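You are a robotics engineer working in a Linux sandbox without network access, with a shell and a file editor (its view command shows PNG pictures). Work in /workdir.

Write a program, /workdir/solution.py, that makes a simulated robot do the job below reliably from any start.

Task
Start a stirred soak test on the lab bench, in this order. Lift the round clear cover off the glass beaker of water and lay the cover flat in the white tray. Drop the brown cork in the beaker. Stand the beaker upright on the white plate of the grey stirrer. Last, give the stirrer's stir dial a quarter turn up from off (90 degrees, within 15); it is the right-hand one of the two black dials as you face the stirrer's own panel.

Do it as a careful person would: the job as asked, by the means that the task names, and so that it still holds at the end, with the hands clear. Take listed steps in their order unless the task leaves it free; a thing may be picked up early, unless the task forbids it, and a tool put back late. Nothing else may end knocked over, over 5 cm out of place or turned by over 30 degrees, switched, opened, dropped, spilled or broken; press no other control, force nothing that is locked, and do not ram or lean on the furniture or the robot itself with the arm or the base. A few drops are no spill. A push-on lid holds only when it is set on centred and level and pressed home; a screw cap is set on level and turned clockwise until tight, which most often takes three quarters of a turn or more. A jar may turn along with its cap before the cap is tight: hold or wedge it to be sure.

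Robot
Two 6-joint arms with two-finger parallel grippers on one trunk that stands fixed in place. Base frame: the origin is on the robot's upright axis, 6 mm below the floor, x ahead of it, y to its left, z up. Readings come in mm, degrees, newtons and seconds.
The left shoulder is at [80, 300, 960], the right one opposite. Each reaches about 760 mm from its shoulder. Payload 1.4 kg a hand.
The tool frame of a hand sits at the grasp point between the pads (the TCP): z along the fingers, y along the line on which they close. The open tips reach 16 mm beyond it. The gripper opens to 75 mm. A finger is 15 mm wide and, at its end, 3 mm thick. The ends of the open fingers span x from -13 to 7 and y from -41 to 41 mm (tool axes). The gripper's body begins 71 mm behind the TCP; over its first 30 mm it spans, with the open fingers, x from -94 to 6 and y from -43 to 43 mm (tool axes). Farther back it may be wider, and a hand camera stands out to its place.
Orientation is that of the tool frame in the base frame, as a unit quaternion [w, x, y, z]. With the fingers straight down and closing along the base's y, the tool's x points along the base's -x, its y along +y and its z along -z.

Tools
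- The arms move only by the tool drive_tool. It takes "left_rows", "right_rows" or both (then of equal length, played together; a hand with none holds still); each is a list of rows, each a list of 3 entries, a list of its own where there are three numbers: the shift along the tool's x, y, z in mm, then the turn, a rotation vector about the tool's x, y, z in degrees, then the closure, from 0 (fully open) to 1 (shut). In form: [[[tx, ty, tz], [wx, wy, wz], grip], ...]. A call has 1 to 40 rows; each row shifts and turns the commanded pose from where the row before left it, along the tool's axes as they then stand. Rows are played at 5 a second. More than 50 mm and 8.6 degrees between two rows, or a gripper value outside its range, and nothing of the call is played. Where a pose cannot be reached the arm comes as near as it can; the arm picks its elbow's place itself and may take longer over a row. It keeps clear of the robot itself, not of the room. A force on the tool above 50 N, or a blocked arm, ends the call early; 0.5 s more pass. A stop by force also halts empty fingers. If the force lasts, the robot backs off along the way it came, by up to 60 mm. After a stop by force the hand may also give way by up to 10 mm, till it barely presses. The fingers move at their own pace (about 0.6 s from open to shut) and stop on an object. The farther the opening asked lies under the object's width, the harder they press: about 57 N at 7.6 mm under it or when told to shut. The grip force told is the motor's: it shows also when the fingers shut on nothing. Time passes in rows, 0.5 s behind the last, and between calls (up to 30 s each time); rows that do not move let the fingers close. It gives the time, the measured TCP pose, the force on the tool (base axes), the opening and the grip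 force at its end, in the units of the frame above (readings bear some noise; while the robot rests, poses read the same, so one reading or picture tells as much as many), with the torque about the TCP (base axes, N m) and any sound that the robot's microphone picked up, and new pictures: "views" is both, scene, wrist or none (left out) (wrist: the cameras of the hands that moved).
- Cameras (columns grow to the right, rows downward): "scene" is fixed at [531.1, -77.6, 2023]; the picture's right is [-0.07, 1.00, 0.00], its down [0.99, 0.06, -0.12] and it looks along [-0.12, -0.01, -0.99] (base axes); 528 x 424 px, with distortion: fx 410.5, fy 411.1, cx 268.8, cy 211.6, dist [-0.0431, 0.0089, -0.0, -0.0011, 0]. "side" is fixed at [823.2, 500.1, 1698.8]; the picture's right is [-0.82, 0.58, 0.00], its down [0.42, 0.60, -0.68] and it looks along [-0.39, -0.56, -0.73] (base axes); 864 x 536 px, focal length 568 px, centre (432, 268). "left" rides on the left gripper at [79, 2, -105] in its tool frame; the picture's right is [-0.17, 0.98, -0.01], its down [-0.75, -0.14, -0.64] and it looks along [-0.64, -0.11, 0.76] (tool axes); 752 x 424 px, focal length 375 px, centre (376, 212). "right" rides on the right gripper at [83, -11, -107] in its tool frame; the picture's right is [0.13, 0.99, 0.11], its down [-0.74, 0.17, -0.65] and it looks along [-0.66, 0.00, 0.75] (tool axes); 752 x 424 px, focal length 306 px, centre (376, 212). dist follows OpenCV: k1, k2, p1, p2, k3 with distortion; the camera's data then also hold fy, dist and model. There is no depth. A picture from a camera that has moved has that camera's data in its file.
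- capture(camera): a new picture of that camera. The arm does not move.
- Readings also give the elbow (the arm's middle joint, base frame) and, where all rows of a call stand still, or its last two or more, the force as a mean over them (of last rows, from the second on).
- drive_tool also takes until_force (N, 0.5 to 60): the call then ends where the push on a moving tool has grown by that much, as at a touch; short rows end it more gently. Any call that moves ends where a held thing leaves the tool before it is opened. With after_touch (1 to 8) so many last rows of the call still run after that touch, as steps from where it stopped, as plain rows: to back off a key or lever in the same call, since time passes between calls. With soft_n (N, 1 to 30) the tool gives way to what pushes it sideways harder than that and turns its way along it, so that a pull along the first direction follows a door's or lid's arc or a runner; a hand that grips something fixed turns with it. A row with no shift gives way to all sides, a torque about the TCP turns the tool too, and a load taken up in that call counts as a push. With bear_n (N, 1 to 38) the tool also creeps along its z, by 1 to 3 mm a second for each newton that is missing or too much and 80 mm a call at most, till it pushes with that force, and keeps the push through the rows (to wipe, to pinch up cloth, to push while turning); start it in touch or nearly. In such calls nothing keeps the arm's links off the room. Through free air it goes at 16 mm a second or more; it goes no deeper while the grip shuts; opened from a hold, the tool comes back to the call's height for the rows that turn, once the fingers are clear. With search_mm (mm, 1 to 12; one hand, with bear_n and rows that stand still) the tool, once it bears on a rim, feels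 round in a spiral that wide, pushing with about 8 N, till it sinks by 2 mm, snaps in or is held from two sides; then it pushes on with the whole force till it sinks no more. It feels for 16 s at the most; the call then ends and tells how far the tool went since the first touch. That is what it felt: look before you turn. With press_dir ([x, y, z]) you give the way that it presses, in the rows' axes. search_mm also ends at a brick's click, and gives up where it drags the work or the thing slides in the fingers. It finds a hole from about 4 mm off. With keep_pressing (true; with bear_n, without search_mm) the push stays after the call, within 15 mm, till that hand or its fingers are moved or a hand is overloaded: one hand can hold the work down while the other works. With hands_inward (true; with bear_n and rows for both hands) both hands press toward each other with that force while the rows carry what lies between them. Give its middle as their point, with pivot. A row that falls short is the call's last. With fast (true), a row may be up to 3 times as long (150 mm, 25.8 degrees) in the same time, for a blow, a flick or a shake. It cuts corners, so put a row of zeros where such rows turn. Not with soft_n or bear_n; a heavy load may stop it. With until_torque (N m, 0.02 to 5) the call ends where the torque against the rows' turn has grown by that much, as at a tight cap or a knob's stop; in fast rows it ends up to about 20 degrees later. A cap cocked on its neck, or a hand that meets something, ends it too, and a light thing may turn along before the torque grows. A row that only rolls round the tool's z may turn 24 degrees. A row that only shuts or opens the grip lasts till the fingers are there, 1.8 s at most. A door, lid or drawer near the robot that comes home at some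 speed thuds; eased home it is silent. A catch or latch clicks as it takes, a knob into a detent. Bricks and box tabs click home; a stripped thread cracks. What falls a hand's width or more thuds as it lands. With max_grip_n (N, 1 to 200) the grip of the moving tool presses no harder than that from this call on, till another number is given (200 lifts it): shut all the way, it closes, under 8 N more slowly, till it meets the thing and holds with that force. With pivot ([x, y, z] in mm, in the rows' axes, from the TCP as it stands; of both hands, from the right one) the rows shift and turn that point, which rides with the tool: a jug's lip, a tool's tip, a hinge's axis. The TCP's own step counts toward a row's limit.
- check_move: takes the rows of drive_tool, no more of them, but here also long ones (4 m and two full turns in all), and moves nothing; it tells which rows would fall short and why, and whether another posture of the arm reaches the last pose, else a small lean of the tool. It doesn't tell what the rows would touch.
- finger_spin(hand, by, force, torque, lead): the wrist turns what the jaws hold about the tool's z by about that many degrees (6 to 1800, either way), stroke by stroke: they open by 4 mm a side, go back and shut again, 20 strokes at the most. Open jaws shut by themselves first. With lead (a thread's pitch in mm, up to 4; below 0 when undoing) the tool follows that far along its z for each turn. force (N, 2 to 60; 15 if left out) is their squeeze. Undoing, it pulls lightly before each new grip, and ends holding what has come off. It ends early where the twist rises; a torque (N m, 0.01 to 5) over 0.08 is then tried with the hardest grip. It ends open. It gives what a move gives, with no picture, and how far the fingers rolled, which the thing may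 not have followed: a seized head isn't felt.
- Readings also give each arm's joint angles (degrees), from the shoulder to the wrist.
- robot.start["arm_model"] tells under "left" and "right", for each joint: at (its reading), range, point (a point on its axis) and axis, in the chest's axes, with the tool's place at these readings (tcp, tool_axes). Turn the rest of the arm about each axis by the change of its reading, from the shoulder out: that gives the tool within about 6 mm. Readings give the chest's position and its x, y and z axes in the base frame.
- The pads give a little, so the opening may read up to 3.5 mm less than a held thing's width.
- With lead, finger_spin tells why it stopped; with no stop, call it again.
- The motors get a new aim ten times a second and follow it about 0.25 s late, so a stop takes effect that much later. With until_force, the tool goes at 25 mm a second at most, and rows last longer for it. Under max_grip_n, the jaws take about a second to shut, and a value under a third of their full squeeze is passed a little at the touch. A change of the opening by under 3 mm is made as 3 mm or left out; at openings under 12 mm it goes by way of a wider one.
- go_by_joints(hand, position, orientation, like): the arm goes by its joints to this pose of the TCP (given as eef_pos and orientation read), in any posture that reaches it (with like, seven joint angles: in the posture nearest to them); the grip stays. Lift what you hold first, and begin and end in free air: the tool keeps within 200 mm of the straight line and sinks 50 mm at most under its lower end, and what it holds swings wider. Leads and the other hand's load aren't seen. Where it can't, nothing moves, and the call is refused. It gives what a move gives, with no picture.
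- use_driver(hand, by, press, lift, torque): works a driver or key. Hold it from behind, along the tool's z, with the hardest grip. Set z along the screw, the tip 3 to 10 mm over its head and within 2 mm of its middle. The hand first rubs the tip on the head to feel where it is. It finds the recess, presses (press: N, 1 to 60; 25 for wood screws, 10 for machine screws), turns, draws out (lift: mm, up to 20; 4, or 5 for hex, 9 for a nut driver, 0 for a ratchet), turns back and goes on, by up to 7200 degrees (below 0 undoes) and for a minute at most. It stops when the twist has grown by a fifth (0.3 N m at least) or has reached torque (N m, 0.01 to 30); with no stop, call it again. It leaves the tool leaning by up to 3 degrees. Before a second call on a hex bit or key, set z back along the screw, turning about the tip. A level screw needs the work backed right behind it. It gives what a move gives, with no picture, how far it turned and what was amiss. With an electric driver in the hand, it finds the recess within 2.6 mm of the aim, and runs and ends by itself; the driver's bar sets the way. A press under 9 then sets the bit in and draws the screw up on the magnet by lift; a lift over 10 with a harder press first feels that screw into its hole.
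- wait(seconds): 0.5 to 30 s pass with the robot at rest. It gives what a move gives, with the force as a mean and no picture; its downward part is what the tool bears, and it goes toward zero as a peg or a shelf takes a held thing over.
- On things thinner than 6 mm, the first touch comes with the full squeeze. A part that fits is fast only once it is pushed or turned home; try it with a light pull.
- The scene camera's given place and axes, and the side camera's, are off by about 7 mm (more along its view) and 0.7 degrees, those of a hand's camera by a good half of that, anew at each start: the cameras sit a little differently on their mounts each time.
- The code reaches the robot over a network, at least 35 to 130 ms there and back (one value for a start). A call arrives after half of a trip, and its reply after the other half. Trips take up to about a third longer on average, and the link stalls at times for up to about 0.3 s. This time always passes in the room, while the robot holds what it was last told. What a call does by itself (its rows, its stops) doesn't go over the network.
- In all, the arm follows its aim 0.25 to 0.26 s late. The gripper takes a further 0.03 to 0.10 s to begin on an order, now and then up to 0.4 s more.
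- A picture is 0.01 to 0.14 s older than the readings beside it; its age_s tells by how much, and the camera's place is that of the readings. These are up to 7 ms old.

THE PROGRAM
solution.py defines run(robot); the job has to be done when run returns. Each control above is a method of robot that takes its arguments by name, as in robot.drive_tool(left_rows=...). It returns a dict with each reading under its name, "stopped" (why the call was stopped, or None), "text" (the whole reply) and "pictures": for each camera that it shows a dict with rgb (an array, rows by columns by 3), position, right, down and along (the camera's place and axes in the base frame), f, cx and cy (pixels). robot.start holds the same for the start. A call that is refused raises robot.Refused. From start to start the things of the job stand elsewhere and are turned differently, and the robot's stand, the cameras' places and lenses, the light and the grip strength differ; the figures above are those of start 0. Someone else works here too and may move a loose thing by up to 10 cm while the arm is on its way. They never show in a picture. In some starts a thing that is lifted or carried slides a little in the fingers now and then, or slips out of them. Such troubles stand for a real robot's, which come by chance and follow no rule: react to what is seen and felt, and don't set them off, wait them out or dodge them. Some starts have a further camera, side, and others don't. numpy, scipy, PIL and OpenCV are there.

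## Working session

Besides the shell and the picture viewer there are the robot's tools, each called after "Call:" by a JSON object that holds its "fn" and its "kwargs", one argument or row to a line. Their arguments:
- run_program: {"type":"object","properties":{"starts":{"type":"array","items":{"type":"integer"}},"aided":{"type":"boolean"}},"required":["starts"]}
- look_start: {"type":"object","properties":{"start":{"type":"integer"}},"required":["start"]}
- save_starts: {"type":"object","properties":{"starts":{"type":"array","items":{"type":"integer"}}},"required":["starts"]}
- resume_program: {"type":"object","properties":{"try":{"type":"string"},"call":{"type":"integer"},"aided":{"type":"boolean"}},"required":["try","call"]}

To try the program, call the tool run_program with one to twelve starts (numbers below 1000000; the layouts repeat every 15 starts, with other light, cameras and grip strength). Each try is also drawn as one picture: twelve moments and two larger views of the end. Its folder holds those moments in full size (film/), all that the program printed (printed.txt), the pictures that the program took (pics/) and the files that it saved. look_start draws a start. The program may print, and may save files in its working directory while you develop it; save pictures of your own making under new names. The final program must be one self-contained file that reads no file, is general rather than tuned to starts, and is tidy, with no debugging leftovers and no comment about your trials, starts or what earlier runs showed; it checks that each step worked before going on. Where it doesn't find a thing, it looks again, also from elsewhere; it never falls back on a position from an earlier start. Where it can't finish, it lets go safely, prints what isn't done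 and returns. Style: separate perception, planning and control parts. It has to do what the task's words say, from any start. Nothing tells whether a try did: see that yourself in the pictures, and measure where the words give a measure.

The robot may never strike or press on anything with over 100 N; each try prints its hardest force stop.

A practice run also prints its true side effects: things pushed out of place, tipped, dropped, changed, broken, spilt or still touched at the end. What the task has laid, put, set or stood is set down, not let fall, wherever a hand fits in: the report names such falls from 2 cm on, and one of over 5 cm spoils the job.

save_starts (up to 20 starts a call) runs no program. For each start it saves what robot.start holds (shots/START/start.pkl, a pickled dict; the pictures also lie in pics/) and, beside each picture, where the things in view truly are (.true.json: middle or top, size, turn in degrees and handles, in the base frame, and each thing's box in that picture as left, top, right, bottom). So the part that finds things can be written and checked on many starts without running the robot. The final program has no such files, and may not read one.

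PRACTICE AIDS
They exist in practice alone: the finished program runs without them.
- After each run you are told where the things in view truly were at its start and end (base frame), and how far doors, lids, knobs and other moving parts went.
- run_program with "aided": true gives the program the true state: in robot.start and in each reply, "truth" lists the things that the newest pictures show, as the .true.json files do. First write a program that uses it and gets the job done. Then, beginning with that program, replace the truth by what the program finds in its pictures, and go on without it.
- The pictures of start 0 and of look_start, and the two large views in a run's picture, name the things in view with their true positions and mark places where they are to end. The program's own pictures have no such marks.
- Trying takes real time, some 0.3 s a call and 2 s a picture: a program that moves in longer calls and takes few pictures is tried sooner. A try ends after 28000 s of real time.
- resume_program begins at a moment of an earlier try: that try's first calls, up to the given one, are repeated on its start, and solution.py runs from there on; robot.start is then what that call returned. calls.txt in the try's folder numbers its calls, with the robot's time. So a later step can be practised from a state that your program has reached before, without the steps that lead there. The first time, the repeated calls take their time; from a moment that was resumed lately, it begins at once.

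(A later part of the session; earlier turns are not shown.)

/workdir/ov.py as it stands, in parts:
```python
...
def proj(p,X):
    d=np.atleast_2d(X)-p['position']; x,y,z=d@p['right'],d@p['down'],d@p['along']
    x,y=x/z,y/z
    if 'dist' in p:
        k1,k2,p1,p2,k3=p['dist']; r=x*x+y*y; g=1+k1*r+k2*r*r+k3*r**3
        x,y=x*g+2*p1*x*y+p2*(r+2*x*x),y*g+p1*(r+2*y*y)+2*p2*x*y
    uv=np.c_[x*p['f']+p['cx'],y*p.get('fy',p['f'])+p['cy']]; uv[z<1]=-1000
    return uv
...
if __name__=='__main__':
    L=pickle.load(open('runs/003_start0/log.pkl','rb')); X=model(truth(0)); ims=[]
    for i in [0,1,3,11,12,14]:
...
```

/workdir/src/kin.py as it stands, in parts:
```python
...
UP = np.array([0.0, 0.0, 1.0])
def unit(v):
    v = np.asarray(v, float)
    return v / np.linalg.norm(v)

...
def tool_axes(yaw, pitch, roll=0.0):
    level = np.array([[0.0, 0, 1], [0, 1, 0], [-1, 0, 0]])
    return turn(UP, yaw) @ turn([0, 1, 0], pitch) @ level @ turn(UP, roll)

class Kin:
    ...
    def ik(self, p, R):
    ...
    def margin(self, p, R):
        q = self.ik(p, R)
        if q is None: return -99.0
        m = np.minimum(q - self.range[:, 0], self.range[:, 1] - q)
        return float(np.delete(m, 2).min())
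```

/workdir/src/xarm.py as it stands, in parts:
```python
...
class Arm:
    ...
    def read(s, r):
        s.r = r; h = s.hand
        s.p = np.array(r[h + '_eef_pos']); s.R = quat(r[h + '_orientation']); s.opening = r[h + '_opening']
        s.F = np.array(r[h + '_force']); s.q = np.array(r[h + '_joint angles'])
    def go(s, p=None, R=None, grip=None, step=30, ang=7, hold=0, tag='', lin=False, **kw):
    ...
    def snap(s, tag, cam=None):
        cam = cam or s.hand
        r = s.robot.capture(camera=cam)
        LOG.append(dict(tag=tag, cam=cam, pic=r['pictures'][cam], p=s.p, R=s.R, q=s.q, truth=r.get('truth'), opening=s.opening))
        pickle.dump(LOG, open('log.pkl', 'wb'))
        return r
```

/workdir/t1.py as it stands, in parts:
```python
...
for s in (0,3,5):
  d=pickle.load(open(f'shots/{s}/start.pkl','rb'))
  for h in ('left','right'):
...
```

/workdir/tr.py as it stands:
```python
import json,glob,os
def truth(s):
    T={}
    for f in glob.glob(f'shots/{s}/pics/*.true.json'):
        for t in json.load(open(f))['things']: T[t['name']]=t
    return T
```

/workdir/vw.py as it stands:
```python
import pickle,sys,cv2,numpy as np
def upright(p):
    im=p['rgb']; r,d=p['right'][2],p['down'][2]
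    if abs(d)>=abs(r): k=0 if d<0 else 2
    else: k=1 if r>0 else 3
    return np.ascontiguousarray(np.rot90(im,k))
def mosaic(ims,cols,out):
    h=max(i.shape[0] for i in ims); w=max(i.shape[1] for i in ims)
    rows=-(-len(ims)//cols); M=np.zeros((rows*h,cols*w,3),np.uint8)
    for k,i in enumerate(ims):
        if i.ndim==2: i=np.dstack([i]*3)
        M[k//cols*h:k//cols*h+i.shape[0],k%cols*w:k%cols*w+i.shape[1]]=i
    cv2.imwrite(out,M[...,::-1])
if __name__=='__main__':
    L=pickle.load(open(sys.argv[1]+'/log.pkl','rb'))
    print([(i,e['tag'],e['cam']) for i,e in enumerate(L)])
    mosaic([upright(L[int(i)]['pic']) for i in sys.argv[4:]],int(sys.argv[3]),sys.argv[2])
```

View /workdir/v/a.png

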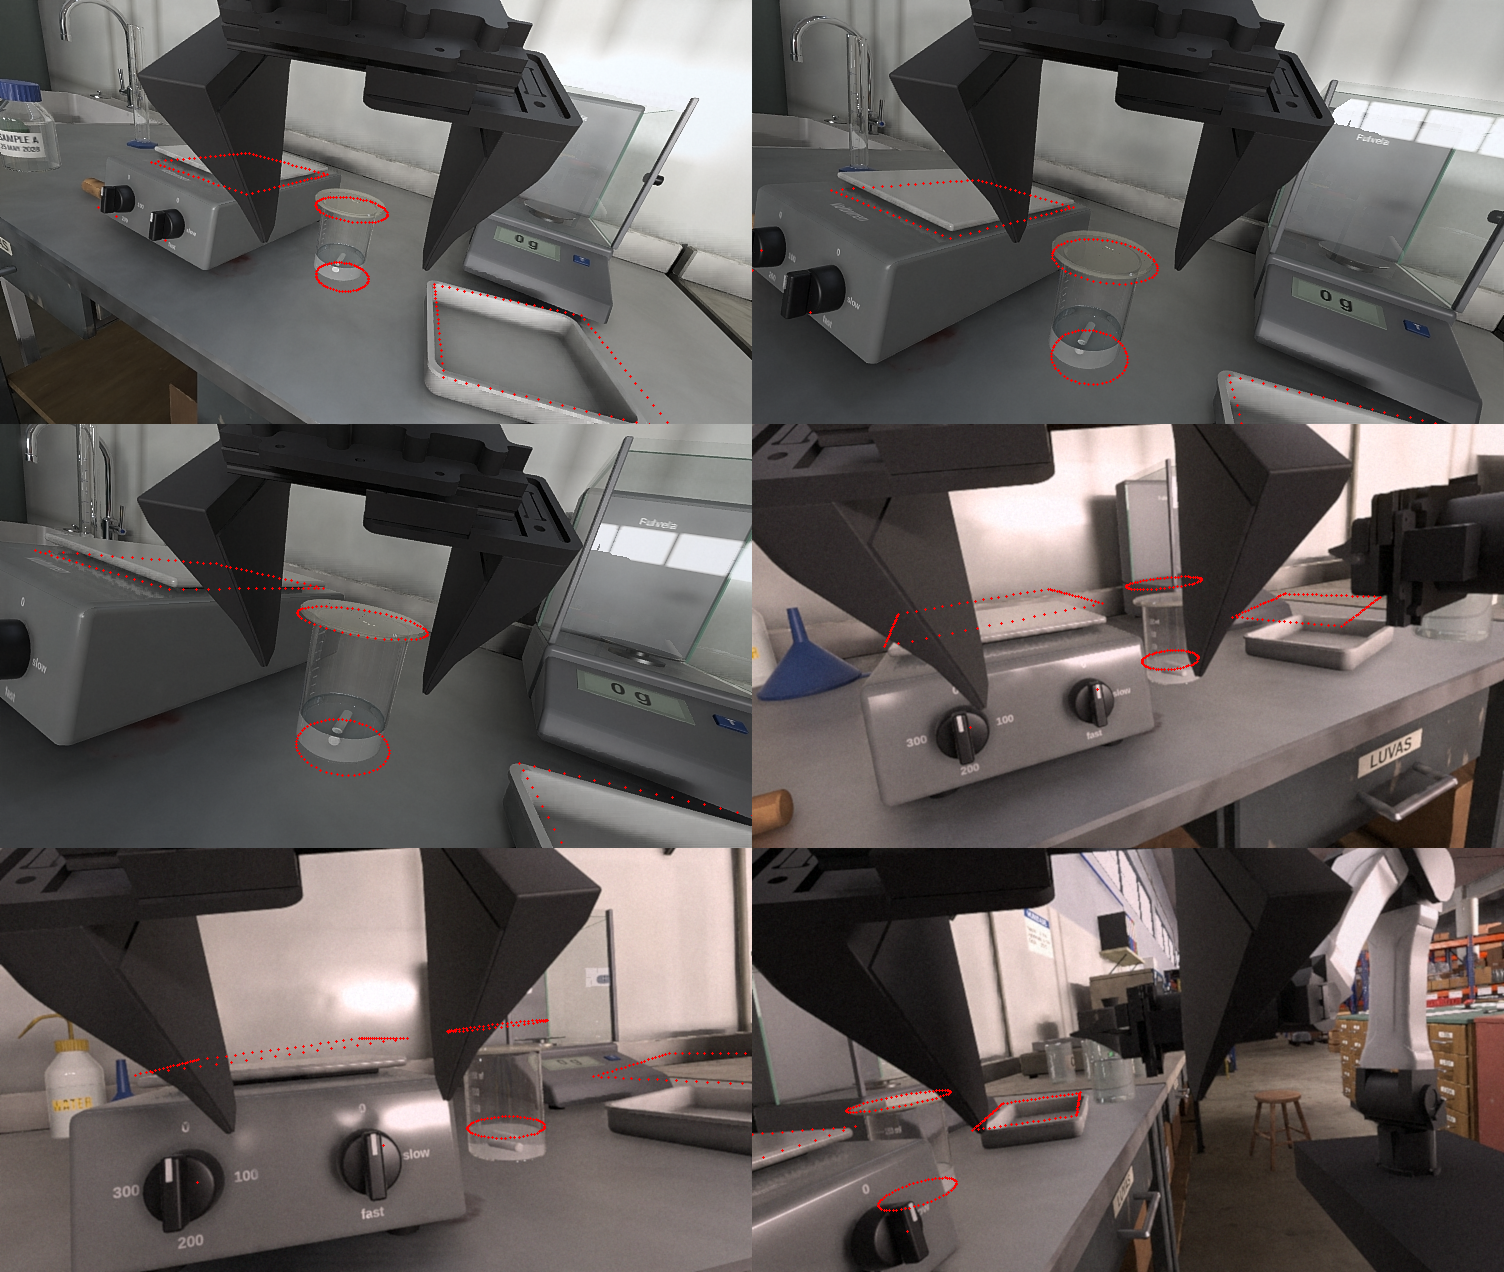

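```bash
cd /workdir; python3 - <<'E'
from ov import *
np.set_printoptions(precision=2,suppress=True)
def quat(q): return Rot.from_quat([q[1], q[2], q[3], q[0]]).as_matrix()
A=[]
for s in range(20):
    d=pickle.load(open(f'shots/{s}/start.pkl','rb'))
    for h in('left','right'):
        p=d['pictures'][h]; R=quat(d[h+'_orientation']); 
        A.append(np.r_[R.T@(p['position']-d[h+'_eef_pos']),R.T@p['along'],R.T@p['right'],p['f'],'dist' in p])
A=np.array(A); print(A.min(0),A.max(0),A.mean(0),A.std(0),sep='\n')
L=pickle.load(open('runs/003_start0/log.pkl','rb'))
def z(im):
    im=(255*(im/255.)**0.5).astype(np.uint8)[120:,100:700]
    im=cv2.resize(im,None,fx=2.5,fy=2.5,interpolation=cv2.INTER_CUBIC)
    for x in range(100,700,50): cv2.line(im,(int((x-100+.5)*2.5),0),(int((x-100+.5)*2.5),12),(255,255,0)); cv2.putText(im,str(x),(int((x-100)*2.5),25),0,.5,(255,255,0))
    for y in range(150,424,50): cv2.line(im,(0,int((y-120+.5)*2.5)),(12,int((y-120+.5)*2.5)),(255,255,0)); cv2.putText(im,str(y),(14,int((y-120)*2.5)),0,.5,(255,255,0))
    return im
mosaic([z(L[5]['pic']['rgb']),z(L[9]['pic']['rgb'])],1,'v/a.png')
E
```

```text
[  77.3   -13.28 -109.65   -0.67   -0.13    0.74   -0.21    0.98   -0.1
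  304.5     0.  ]
[  89.1    13.96 -102.3    -0.53    0.13    0.84    0.19    1.      0.11
  383.9     0.  ]
[  82.42    0.05 -105.89   -0.61   -0.      0.79   -0.      0.99    0.
  344.99    0.  ]
[ 3.17  8.88  2.18  0.04  0.08  0.03  0.13  0.01  0.06 25.04  0.  ]
```

View /workdir/v/a.png

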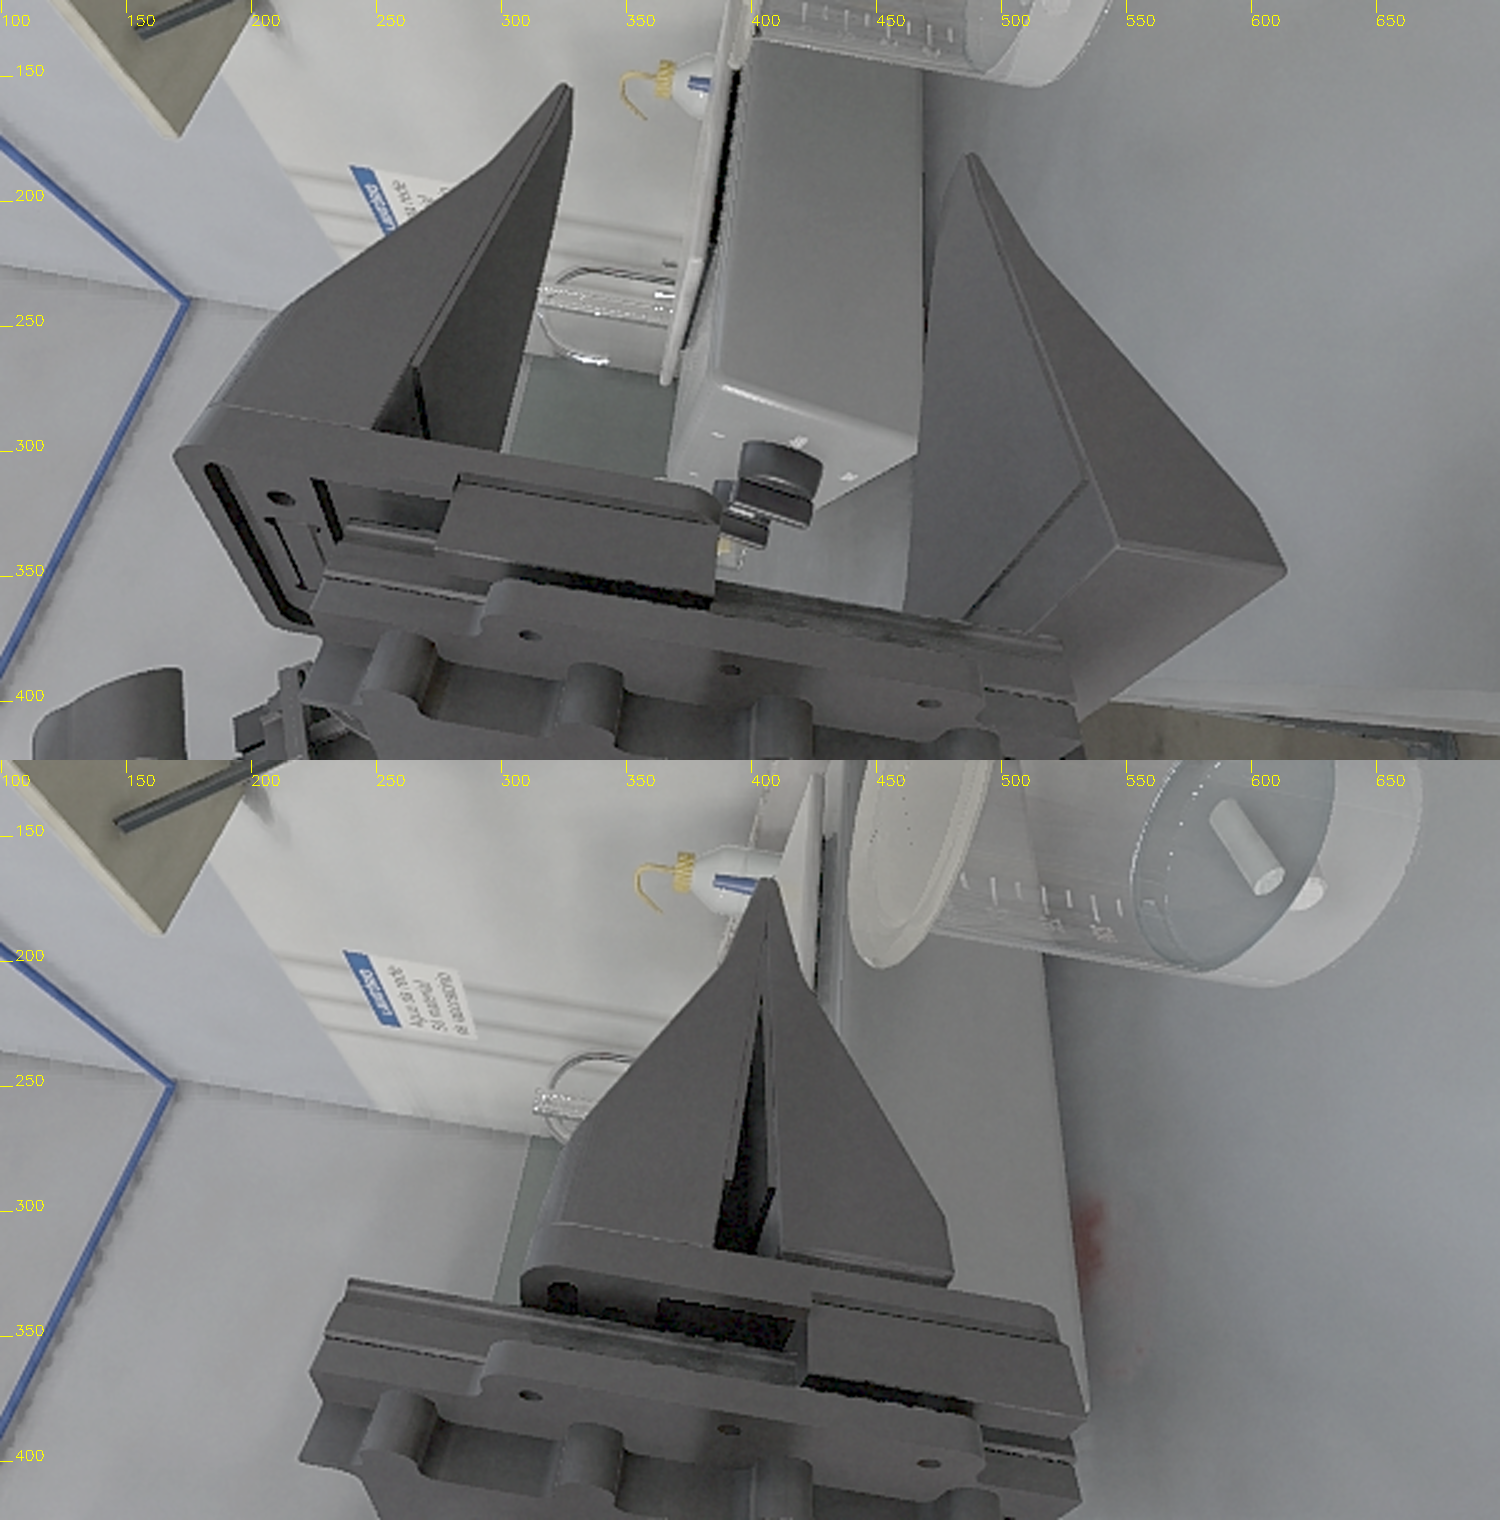

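```bash
cd /workdir; python3 - <<'E'
from ov import *
np.set_printoptions(precision=1,suppress=True)
L=pickle.load(open('runs/003_start0/log.pkl','rb'))
e=L[5];p=e['pic'];R=e['R'];c=R.T@(p['position']-e['p']);C=R.T@np.c_[p['right'],p['down'],p['along']]
def ray(X,Y): return unit(C@[(100+X/2.5-p['cx'])/p['f'],(120+Y/2.5-p['cy'])/p['f'],1])
def tri(a,b,sg):
    A=np.zeros((3,3));y=np.zeros(3)
    for o,d in((c-[0,sg*37.5,0],ray(*a)),(c,ray(b[0],b[1]-760))):
        M=np.eye(3)-np.outer(d,d);A+=M;y+=M@o
    return np.linalg.solve(A,y)
for n,a,b,sg in [('tip',(566,85),(763,878),-1),('k1',(492,162),(722,965),-1),('k2',(293,303),(585,1120),-1),('bo',(208,405),(533,1222),-1),('bc',(173,455),(520,1280),-1),('notch',(413,367),(726,1180),-1),('slider',(720,522),(1060,1342),-1),('slider2',(715,595),(1088,1412),-1),
 ('tip',(971,153),(771,880),1),('k1',(1035,258),(803,975),1),('k2',(1256,505),(945,1215),1),('c',(1287,572),(954,1275),1),('notch',(1087,482),(775,1188),1),('ib',(1118,545),(781,1252),1)]:
    print(n,tri(a,b,sg))
def onplane(X,Y,y): d=ray(X,Y); return c+d*(y-c[1])/d[1]
print(onplane(573,125,-38),onplane(503,450,-41),onplane(945,200,38),onplane(925,330,39.5),onplane(905,610,42))
E
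cat > src/x2.py <<'E'
import sys
def run(robot):
    out = open('out.txt', 'w'); globals()['print'] = lambda *a: (out.write(' '.join(map(str, a)) + '\n'), out.flush())
    A = dict(left=Arm(robot, 'left'), right=Arm(robot, 'right'))
    T = {t['name']: t for t in robot.start['truth']}
    pickle.dump(robot.start, open('start.pkl', 'wb'))
    B = np.array(T['sample pot lid']['centre']); P = np.array(T['plate']['top']); D = np.array(T['stirrer plate stir dial']['centre']); C = np.array(T['agglomerate cork']['centre'])
    syaw = T['plate']['yaw'] + 90
    for a in A.values():
        d = unit((a.cp - a.K.base) * [1, 1, 0]); az = np.degrees(np.arctan2(d[1], d[0])); b = a.K.base * [1, 1, 0]
        a.go(b + 230 * d + [0, 0, max(1010, a.cp[2])], lin=True); a.go(b + 260 * d + [0, 0, 1190], tool_axes(az, 50))
        a.home = a.cp, a.cR
    a.snap('scene', 'scene')
    def view(a, X, back, up, pitch, roll, tag, dyaw=0):
        d = unit((X - a.K.base) * [1, 1, 0]); az = np.degrees(np.arctan2(d[1], d[0]))
        p = X - back * d + up * UP
        for t in range(pitch, -5, -3):
            R = tool_axes(az + dyaw, t, roll)
            if a.K.margin(p, R) > 3 and a.K.ik(p, R)[3] > 30:
                a.go(p, R); a.snap(tag); return
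    for h, a in A.items():
        view(a, P, 380, 150, 62, 0, 'over')
        if np.linalg.norm((P - a.K.base)[:2]) > 860: 
            a.go(*a.home); continue
        view(a, P, 300, 110, 70, 0, 'over2')
        view(a, P, 300, 130, 45, 90, 'r90', 20)
        view(a, P, 300, 130, 45, -90, 'r-90', -20)
        view(a, P, 130, 130, 45, 0, 'abovep')
        view(a, B, 100, 130, 45, 0, 'aboveb')
        view(a, B, 130, 60, 45, 0, 'nearb')
        view(a, B, 130, 130, 45, 0, 'aboveb2')
        view(a, B, 110, 90, 15, -90, 'side')
        if h == 'right': view(a, B, 190, 30, 0, -90, 'side2'); view(a, B, 110, 90, 15, -90, 'side')
        view(a, D, 110, 150, 50, 0, 'd0')
        view(a, D, 110, 50, 60, 0, 'd1')
        view(a, D, 110, 60, 25, -90 if h == 'left' else 90, 'd2')
        view(a, D, 110, 150, 50, 0, 'd0')
        a.go(*a.home)
E
cat src/kin.py src/xarm.py src/x2.py > solution.py
```

```text
tip [ 6.2 -0.5 17.8]
k1 [ 6.4 -6.  -9.8]
k2 [  6.3 -20.7 -44.7]
bo [  4.1 -23.5 -59. ]
bc [  4.8 -23.  -66.1]
notch [  7.6  -2.4 -51.5]
slider [  5.3  35.7 -63.1]
slider2 [  7.   35.6 -71.3]
tip [ 7.4  0.9 16. ]
k1 [  7.2   6.9 -10.6]
k2 [  7.6  23.9 -50.9]
c [  7.7  23.8 -58.8]
notch [  7.5   3.5 -51.4]
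ib [  8.1   4.3 -59.6]
[ -8.  -38.   25.5] [-60.7 -41.  -19.3] [-4.7 38.  17.2] [-26.5  39.5   2.4] [-60.3  42.  -38.3]
```

Call:
{"fn": "run_program", "kwargs": {
  "starts": [0,2,3,5,9,11],
  "aided": true
}}

```text
start 0: the program ran to its end; ended at 84 s after 63 calls; force stops 0; side effects: none; picture: runs/004_start0/film.png
truly, at the start (base frame, mm): sample pot lid middle [644.0, -151.0, 1038.0], turned -174.0 degrees; white weighing tray top [582.0, -381.0, 939.0], turned 99.0 degrees; agglomerate cork middle [606.0, 256.0, 947.0], turned 173.0 degrees; lab beaker middle [646.0, -151.0, 985.0], turned -174.0 degrees; plate top [698.0, 51.0, 1040.0], turned -98.0 degrees; stirrer plate stir dial middle [527.0, 28.0, 987.0], turned to 0.0 degrees (shut 0.0, open 180.0); stirrer plate heat dial middle [541.0, 122.0, 987.0], turned to 270.0 degrees (shut 270.0, open 0.0); lab bottle middle [618.0, 432.0, 1003.0], turned -48.0 degrees; weighing tray middle [582.0, -381.0, 951.0], turned 99.0 degrees; wet bench left drawer middle [693.0, 346.0, 816.0], slid to 0.0 (shut 0.0, open 350.0); wet bench right drawer middle [613.0, -313.0, 816.0], slid to -0.0 (shut 0.0, open 350.0); cap middle [618.0, 432.0, 1064.0], turned -48.0 degrees; water jug middle [490.0, -572.0, 1012.0], turned -57.0 degrees; stirrer plate middle [682.0, 53.0, 988.0], turned -98.0 degrees; sponge middle [675.0, 632.0, 952.0]
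truly, at the end (base frame, mm): sample pot lid middle [644.0, -151.0, 1038.0], turned -174.0 degrees; white weighing tray top [582.0, -381.0, 939.0], turned 99.0 degrees; agglomerate cork middle [606.0, 256.0, 947.0], turned 173.0 degrees; lab beaker middle [646.0, -151.0, 985.0], turned -174.0 degrees; plate top [698.0, 51.0, 1040.0], turned -98.0 degrees; stirrer plate stir dial middle [527.0, 28.0, 987.0], turned to 0.0 degrees (shut 0.0, open 180.0); cap middle [618.0, 432.0, 1064.0], turned -48.0 degrees; stirrer plate heat dial middle [541.0, 122.0, 987.0], turned to 270.0 degrees (shut 270.0, open 0.0); water jug middle [490.0, -572.0, 1012.0], turned -57.0 degrees; weighing tray middle [582.0, -381.0, 951.0], turned 99.0 degrees; lab bottle middle [618.0, 432.0, 1003.0], turned -48.0 degrees
truly, parts that move: stirrer plate stir dial turns from 0 (shut) to 180 (open) degrees: 0 at the start, 0 to 0 on the way, 0 at the end; stirrer plate heat dial turns from 270 (shut) to 0 (open) degrees: 270 at the start, 270 to 270 on the way, 270 at the end; wet bench left drawer slides from 0 (shut) to 350 (open) mm: 0 at the start, 0 to 0 on the way, 0 at the end; wet bench right drawer slides from 0 (shut) to 350 (open) mm: -0 at the start, -0 to -0 on the way, -0 at the end; lab balance tare button slides from 0 (shut) to 2 (open) mm: -0 at the start, -0 to -0 on the way, -0 at the end

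start 2: the program ran to its end; ended at 51 s after 35 calls; force stops 0; side effects: none; picture: runs/004_start2/film.png
truly, at the start (base frame, mm): sample pot lid middle [651.0, 130.0, 923.0], turned -167.0 degrees; white weighing tray top [611.0, -62.0, 836.0], turned 180.0 degrees; agglomerate cork middle [546.0, 491.0, 843.0], turned -174.0 degrees; lab beaker middle [653.0, 130.0, 876.0], turned -167.0 degrees; plate top [674.0, 312.0, 925.0], turned -84.0 degrees; stirrer plate stir dial middle [532.0, 256.0, 878.0], turned to 0.0 degrees (shut 0.0, open 180.0); stirrer plate heat dial middle [524.0, 339.0, 878.0], turned to 270.0 degrees (shut 270.0, open 0.0); stirrer plate middle [659.0, 310.0, 879.0], turned -84.0 degrees; water jug middle [681.0, -223.0, 904.0], turned -79.0 degrees; soak jar middle [624.0, -517.0, 888.0], turned -107.0 degrees; weighing tray middle [611.0, -62.0, 847.0], turned 180.0 degrees; lab bottle middle [531.0, 630.0, 891.0], turned -110.0 degrees; cap middle [531.0, 630.0, 944.0], turned -110.0 degrees; wet bench left drawer middle [604.0, 585.0, 726.0], slid to 0.0 (shut 0.0, open 310.0); wet bench right drawer middle [662.0, -1.0, 726.0], slid to -0.0 (shut 0.0, open 310.0)
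truly, at the end (base frame, mm): sample pot lid middle [651.0, 130.0, 923.0], turned -167.0 degrees; white weighing tray top [611.0, -62.0, 836.0], turned 180.0 degrees; agglomerate cork middle [546.0, 491.0, 843.0], turned -174.0 degrees; lab beaker middle [653.0, 130.0, 876.0], turned -167.0 degrees; plate top [674.0, 312.0, 925.0], turned -84.0 degrees; stirrer plate stir dial middle [532.0, 256.0, 878.0], turned to 0.0 degrees (shut 0.0, open 180.0); stirrer plate heat dial middle [524.0, 339.0, 878.0], turned to 270.0 degrees (shut 270.0, open 0.0)
truly, parts that move: stirrer plate stir dial turns from 0 (shut) to 180 (open) degrees: 0 at the start, 0 to 0 on the way, 0 at the end; stirrer plate heat dial turns from 270 (shut) to 0 (open) degrees: 270 at the start, 270 to 270 on the way, 270 at the end; wet bench left drawer slides from 0 (shut) to 310 (open) mm: 0 at the start, 0 to 0 on the way, 0 at the end; wet bench right drawer slides from 0 (shut) to 310 (open) mm: -0 at the start, -0 to -0 on the way, -0 at the end; lab balance tare button slides from 0 (shut) to 2 (open) mm: -0 at the start, -0 to -0 on the way, -0 at the end

start 3: the program ran to its end; ended at 52 s after 37 calls; force stops 0; side effects: none; picture: runs/004_start3/film.png
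truly, at the start (base frame, mm): sample pot lid middle [489.0, -512.0, 1059.0], turned 146.0 degrees; white weighing tray top [258.0, -638.0, 958.0], turned -119.0 degrees; agglomerate cork middle [680.0, -145.0, 967.0], turned 140.0 degrees; lab beaker middle [491.0, -513.0, 1005.0], turned 146.0 degrees; plate top [637.0, -387.0, 1062.0], turned -137.0 degrees; stirrer plate stir dial middle [486.0, -297.0, 1008.0], turned to 0.0 degrees (shut 0.0, open 180.0); weighing tray middle [258.0, -638.0, 970.0], turned -119.0 degrees; wet bench right drawer middle [373.0, -638.0, 833.0], slid to -0.0 (shut 0.0, open 357.0); water jug middle [120.0, -807.0, 1031.0], turned 177.0 degrees; stirrer plate heat dial middle [556.0, -231.0, 1008.0], turned to 270.0 degrees (shut 270.0, open 0.0); stirrer plate middle [625.0, -374.0, 1008.0], turned -137.0 degrees
truly, at the end (base frame, mm): sample pot lid middle [489.0, -512.0, 1059.0], turned 146.0 degrees; white weighing tray top [258.0, -638.0, 958.0], turned -119.0 degrees; agglomerate cork middle [680.0, -145.0, 967.0], turned 140.0 degrees; lab beaker middle [491.0, -513.0, 1005.0], turned 146.0 degrees; plate top [637.0, -387.0, 1062.0], turned -137.0 degrees; stirrer plate stir dial middle [486.0, -297.0, 1008.0], turned to 0.0 degrees (shut 0.0, open 180.0); weighing tray middle [258.0, -638.0, 970.0], turned -119.0 degrees; water jug middle [120.0, -807.0, 1031.0], turned 177.0 degrees; wet bench right drawer middle [373.0, -638.0, 833.0], slid to -0.0 (shut 0.0, open 357.0); stirrer plate middle [625.0, -374.0, 1008.0], turned -137.0 degrees; stirrer plate heat dial middle [556.0, -231.0, 1008.0], turned to 270.0 degrees (shut 270.0, open 0.0)
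truly, parts that move: stirrer plate stir dial turns from 0 (shut) to 180 (open) degrees: 0 at the start, 0 to 0 on the way, 0 at the end; wet bench right drawer slides from 0 (shut) to 357 (open) mm: -0 at the start, -0 to -0 on the way, -0 at the end; stirrer plate heat dial turns from 270 (shut) to 0 (open) degrees: 270 at the start, 270 to 270 on the way, 270 at the end

start 5: the program ran to its end; ended at 54 s after 37 calls; force stops 0; side effects: none; picture: runs/004_start5/film.png
truly, at the start (base frame, mm): sample pot lid middle [506.0, -473.0, 941.0], turned 152.0 degrees; white weighing tray top [354.0, -518.0, 851.0], turned -43.0 degrees; agglomerate cork middle [704.0, -159.0, 859.0], turned 136.0 degrees; lab beaker middle [508.0, -474.0, 893.0], turned 152.0 degrees; plate top [659.0, -365.0, 944.0], turned -153.0 degrees; stirrer plate stir dial middle [553.0, -250.0, 895.0], turned to 0.0 degrees (shut 0.0, open 180.0); water jug middle [215.0, -689.0, 915.0], turned -128.0 degrees; weighing tray middle [354.0, -518.0, 861.0], turned -43.0 degrees; wet bench right drawer middle [395.0, -574.0, 739.0], slid to 0.0 (shut 0.0, open 318.0); lab balance tare button middle [428.0, -814.0, 906.0], slid to -0.0 (shut 0.0, open 2.0); soak jar middle [-27.0, -885.0, 899.0], turned -179.0 degrees
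truly, at the end (base frame, mm): sample pot lid middle [506.0, -473.0, 941.0], turned 152.0 degrees; white weighing tray top [354.0, -518.0, 851.0], turned -43.0 degrees; agglomerate cork middle [704.0, -159.0, 859.0], turned 136.0 degrees; lab beaker middle [508.0, -474.0, 893.0], turned 152.0 degrees; plate top [659.0, -365.0, 944.0], turned -153.0 degrees; stirrer plate stir dial middle [553.0, -250.0, 895.0], turned to 0.0 degrees (shut 0.0, open 180.0); water jug middle [215.0, -689.0, 915.0], turned -128.0 degrees; weighing tray middle [354.0, -518.0, 861.0], turned -43.0 degrees
truly, parts that move: stirrer plate stir dial turns from 0 (shut) to 180 (open) degrees: 0 at the start, 0 to 0 on the way, 0 at the end; wet bench right drawer slides from 0 (shut) to 318 (open) mm: 0 at the start, 0 to 0 on the way, 0 at the end; lab balance tare button slides from 0 (shut) to 2 (open) mm: -0 at the start, -0 to -0 on the way, -0 at the end; stirrer plate heat dial turns from 270 (shut) to 0 (open) degrees: 270 at the start, 270 to 270 on the way, 270 at the end; wet bench left drawer slides from 0 (shut) to 318 (open) mm: 0 at the start, 0 to 0 on the way, 0 at the end

start 9: the program ran to its end; ended at 89 s after 63 calls; force stops 0; side effects: none; picture: runs/004_start9/film.png
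truly, at the start (base frame, mm): sample pot lid middle [644.0, -41.0, 1039.0], turned -163.0 degrees; white weighing tray top [666.0, -257.0, 939.0], turned 67.0 degrees; agglomerate cork middle [576.0, 361.0, 948.0], turned -179.0 degrees; lab beaker middle [646.0, -40.0, 986.0], turned -163.0 degrees; plate top [722.0, 162.0, 1041.0], turned -89.0 degrees; stirrer plate stir dial middle [556.0, 112.0, 988.0], turned to 0.0 degrees (shut 0.0, open 180.0); stirrer plate heat dial middle [555.0, 207.0, 988.0], turned to 270.0 degrees (shut 270.0, open 0.0); lab bottle middle [559.0, 525.0, 1002.0], turned -102.0 degrees; weighing tray middle [666.0, -257.0, 951.0], turned 67.0 degrees; wet bench right drawer middle [664.0, -205.0, 815.0], slid to -0.0 (shut 0.0, open 352.0); cap middle [559.0, 525.0, 1062.0], turned -102.0 degrees; wet bench left drawer middle [650.0, 464.0, 815.0], slid to 0.0 (shut 0.0, open 352.0); water jug middle [659.0, -518.0, 1017.0], turned -46.0 degrees; stirrer plate middle [705.0, 162.0, 988.0], turned -89.0 degrees
truly, at the end (base frame, mm): sample pot lid middle [644.0, -41.0, 1039.0], turned -163.0 degrees; white weighing tray top [666.0, -257.0, 939.0], turned 67.0 degrees; agglomerate cork middle [576.0, 361.0, 948.0], turned -179.0 degrees; lab beaker middle [646.0, -40.0, 986.0], turned -163.0 degrees; plate top [722.0, 162.0, 1041.0], turned -89.0 degrees; stirrer plate stir dial middle [556.0, 112.0, 988.0], turned to 0.0 degrees (shut 0.0, open 180.0); stirrer plate heat dial middle [555.0, 207.0, 988.0], turned to 270.0 degrees (shut 270.0, open 0.0); cap middle [559.0, 525.0, 1062.0], turned -102.0 degrees; lab bottle middle [559.0, 525.0, 1002.0], turned -102.0 degrees; weighing tray middle [666.0, -257.0, 951.0], turned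 67.0 degrees; water jug middle [659.0, -518.0, 1017.0], turned -46.0 degrees
truly, parts that move: stirrer plate stir dial turns from 0 (shut) to 180 (open) degrees: 0 at the start, 0 to 0 on the way, 0 at the end; stirrer plate heat dial turns from 270 (shut) to 0 (open) degrees: 270 at the start, 270 to 270 on the way, 270 at the end; wet bench right drawer slides from 0 (shut) to 352 (open) mm: -0 at the start, -0 to -0 on the way, -0 at the end; wet bench left drawer slides from 0 (shut) to 352 (open) mm: 0 at the start, 0 to 0 on the way, 0 at the end

start 11: the program ran to its end; ended at 90 s after 63 calls; force stops 0; side effects: none; picture: runs/004_start11/film.png
truly, at the start (base frame, mm): sample pot lid middle [680.0, -127.0, 948.0], turned -169.0 degrees; white weighing tray top [714.0, -281.0, 858.0], turned 82.0 degrees; agglomerate cork middle [618.0, 242.0, 865.0], turned 180.0 degrees; lab beaker middle [681.0, -126.0, 900.0], turned -169.0 degrees; plate top [744.0, 56.0, 950.0], turned -77.0 degrees; stirrer plate stir dial middle [607.0, -22.0, 902.0], turned to 0.0 degrees (shut 0.0, open 180.0); lab bottle middle [603.0, 405.0, 917.0], turned -114.0 degrees; cap middle [603.0, 405.0, 973.0], turned -114.0 degrees; stirrer plate heat dial middle [587.0, 63.0, 902.0], turned to 270.0 degrees (shut 270.0, open 0.0); weighing tray middle [714.0, -281.0, 868.0], turned 82.0 degrees; wet bench left drawer middle [687.0, 333.0, 745.0], slid to 0.0 (shut 0.0, open 319.0); wet bench right drawer middle [686.0, -273.0, 745.0], slid to -0.0 (shut 0.0, open 319.0); water jug middle [600.0, -575.0, 929.0], turned -37.0 degrees; sponge middle [642.0, 589.0, 870.0]; stirrer plate middle [729.0, 52.0, 902.0], turned -77.0 degrees
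truly, at the end (base frame, mm): sample pot lid middle [680.0, -127.0, 948.0], turned -169.0 degrees; white weighing tray top [714.0, -281.0, 858.0], turned 82.0 degrees; agglomerate cork middle [618.0, 242.0, 865.0], turned 180.0 degrees; lab beaker middle [681.0, -126.0, 900.0], turned -169.0 degrees; plate top [744.0, 56.0, 950.0], turned -77.0 degrees; stirrer plate stir dial middle [607.0, -22.0, 902.0], turned to 0.0 degrees (shut 0.0, open 180.0); cap middle [603.0, 405.0, 973.0], turned -114.0 degrees; lab bottle middle [603.0, 405.0, 917.0], turned -114.0 degrees
truly, parts that move: stirrer plate stir dial turns from 0 (shut) to 180 (open) degrees: 0 at the start, 0 to 0 on the way, 0 at the end; stirrer plate heat dial turns from 270 (shut) to 0 (open) degrees: 270 at the start, 270 to 270 on the way, 270 at the end; wet bench left drawer slides from 0 (shut) to 319 (open) mm: 0 at the start, 0 to 0 on the way, 0 at the end; wet bench right drawer slides from 0 (shut) to 319 (open) mm: -0 at the start, -0 to -0 on the way, -0 at the end; lab balance tare button slides from 0 (shut) to 2 (open) mm: -0 at the start, -0 to -0 on the way, -0 at the end
```

```bash
cd /workdir
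python3 - <<'E'
from ov import *
ims=[]
for s,idx in((2,[2,3,12,13]),(5,[4,9]),(11,[12,21])):
    L=pickle.load(open(f'runs/004_start{s}/log.pkl','rb'))
    print([e['tag'] for e in L])
    for i in idx: ims.append(np.ascontiguousarray(L[i]['pic']['rgb'][::-1,::-1]))
mosaic(ims,2,'v/a.png')
E
```

```text
['scene', 'over', 'over2', 'r90', 'r-90', 'abovep', 'aboveb', 'nearb', 'aboveb2', 'side', 'd0', 'd1', 'd2', 'd0', 'over']
['scene', 'over', 'over', 'over2', 'r90', 'r-90', 'abovep', 'aboveb', 'nearb', 'aboveb2', 'side', 'side', 'd0', 'd1', 'd2', 'd0']
['scene', 'over', 'over2', 'r90', 'r-90', 'abovep', 'aboveb', 'nearb', 'aboveb2', 'side', 'd0', 'd1', 'd2', 'd0', 'over', 'over2', 'r90', 'r-90', 'abovep', 'aboveb', 'nearb', 'aboveb2', 'side', 'side2', 'side', 'd0', 'd1', 'd2', 'd0']
```

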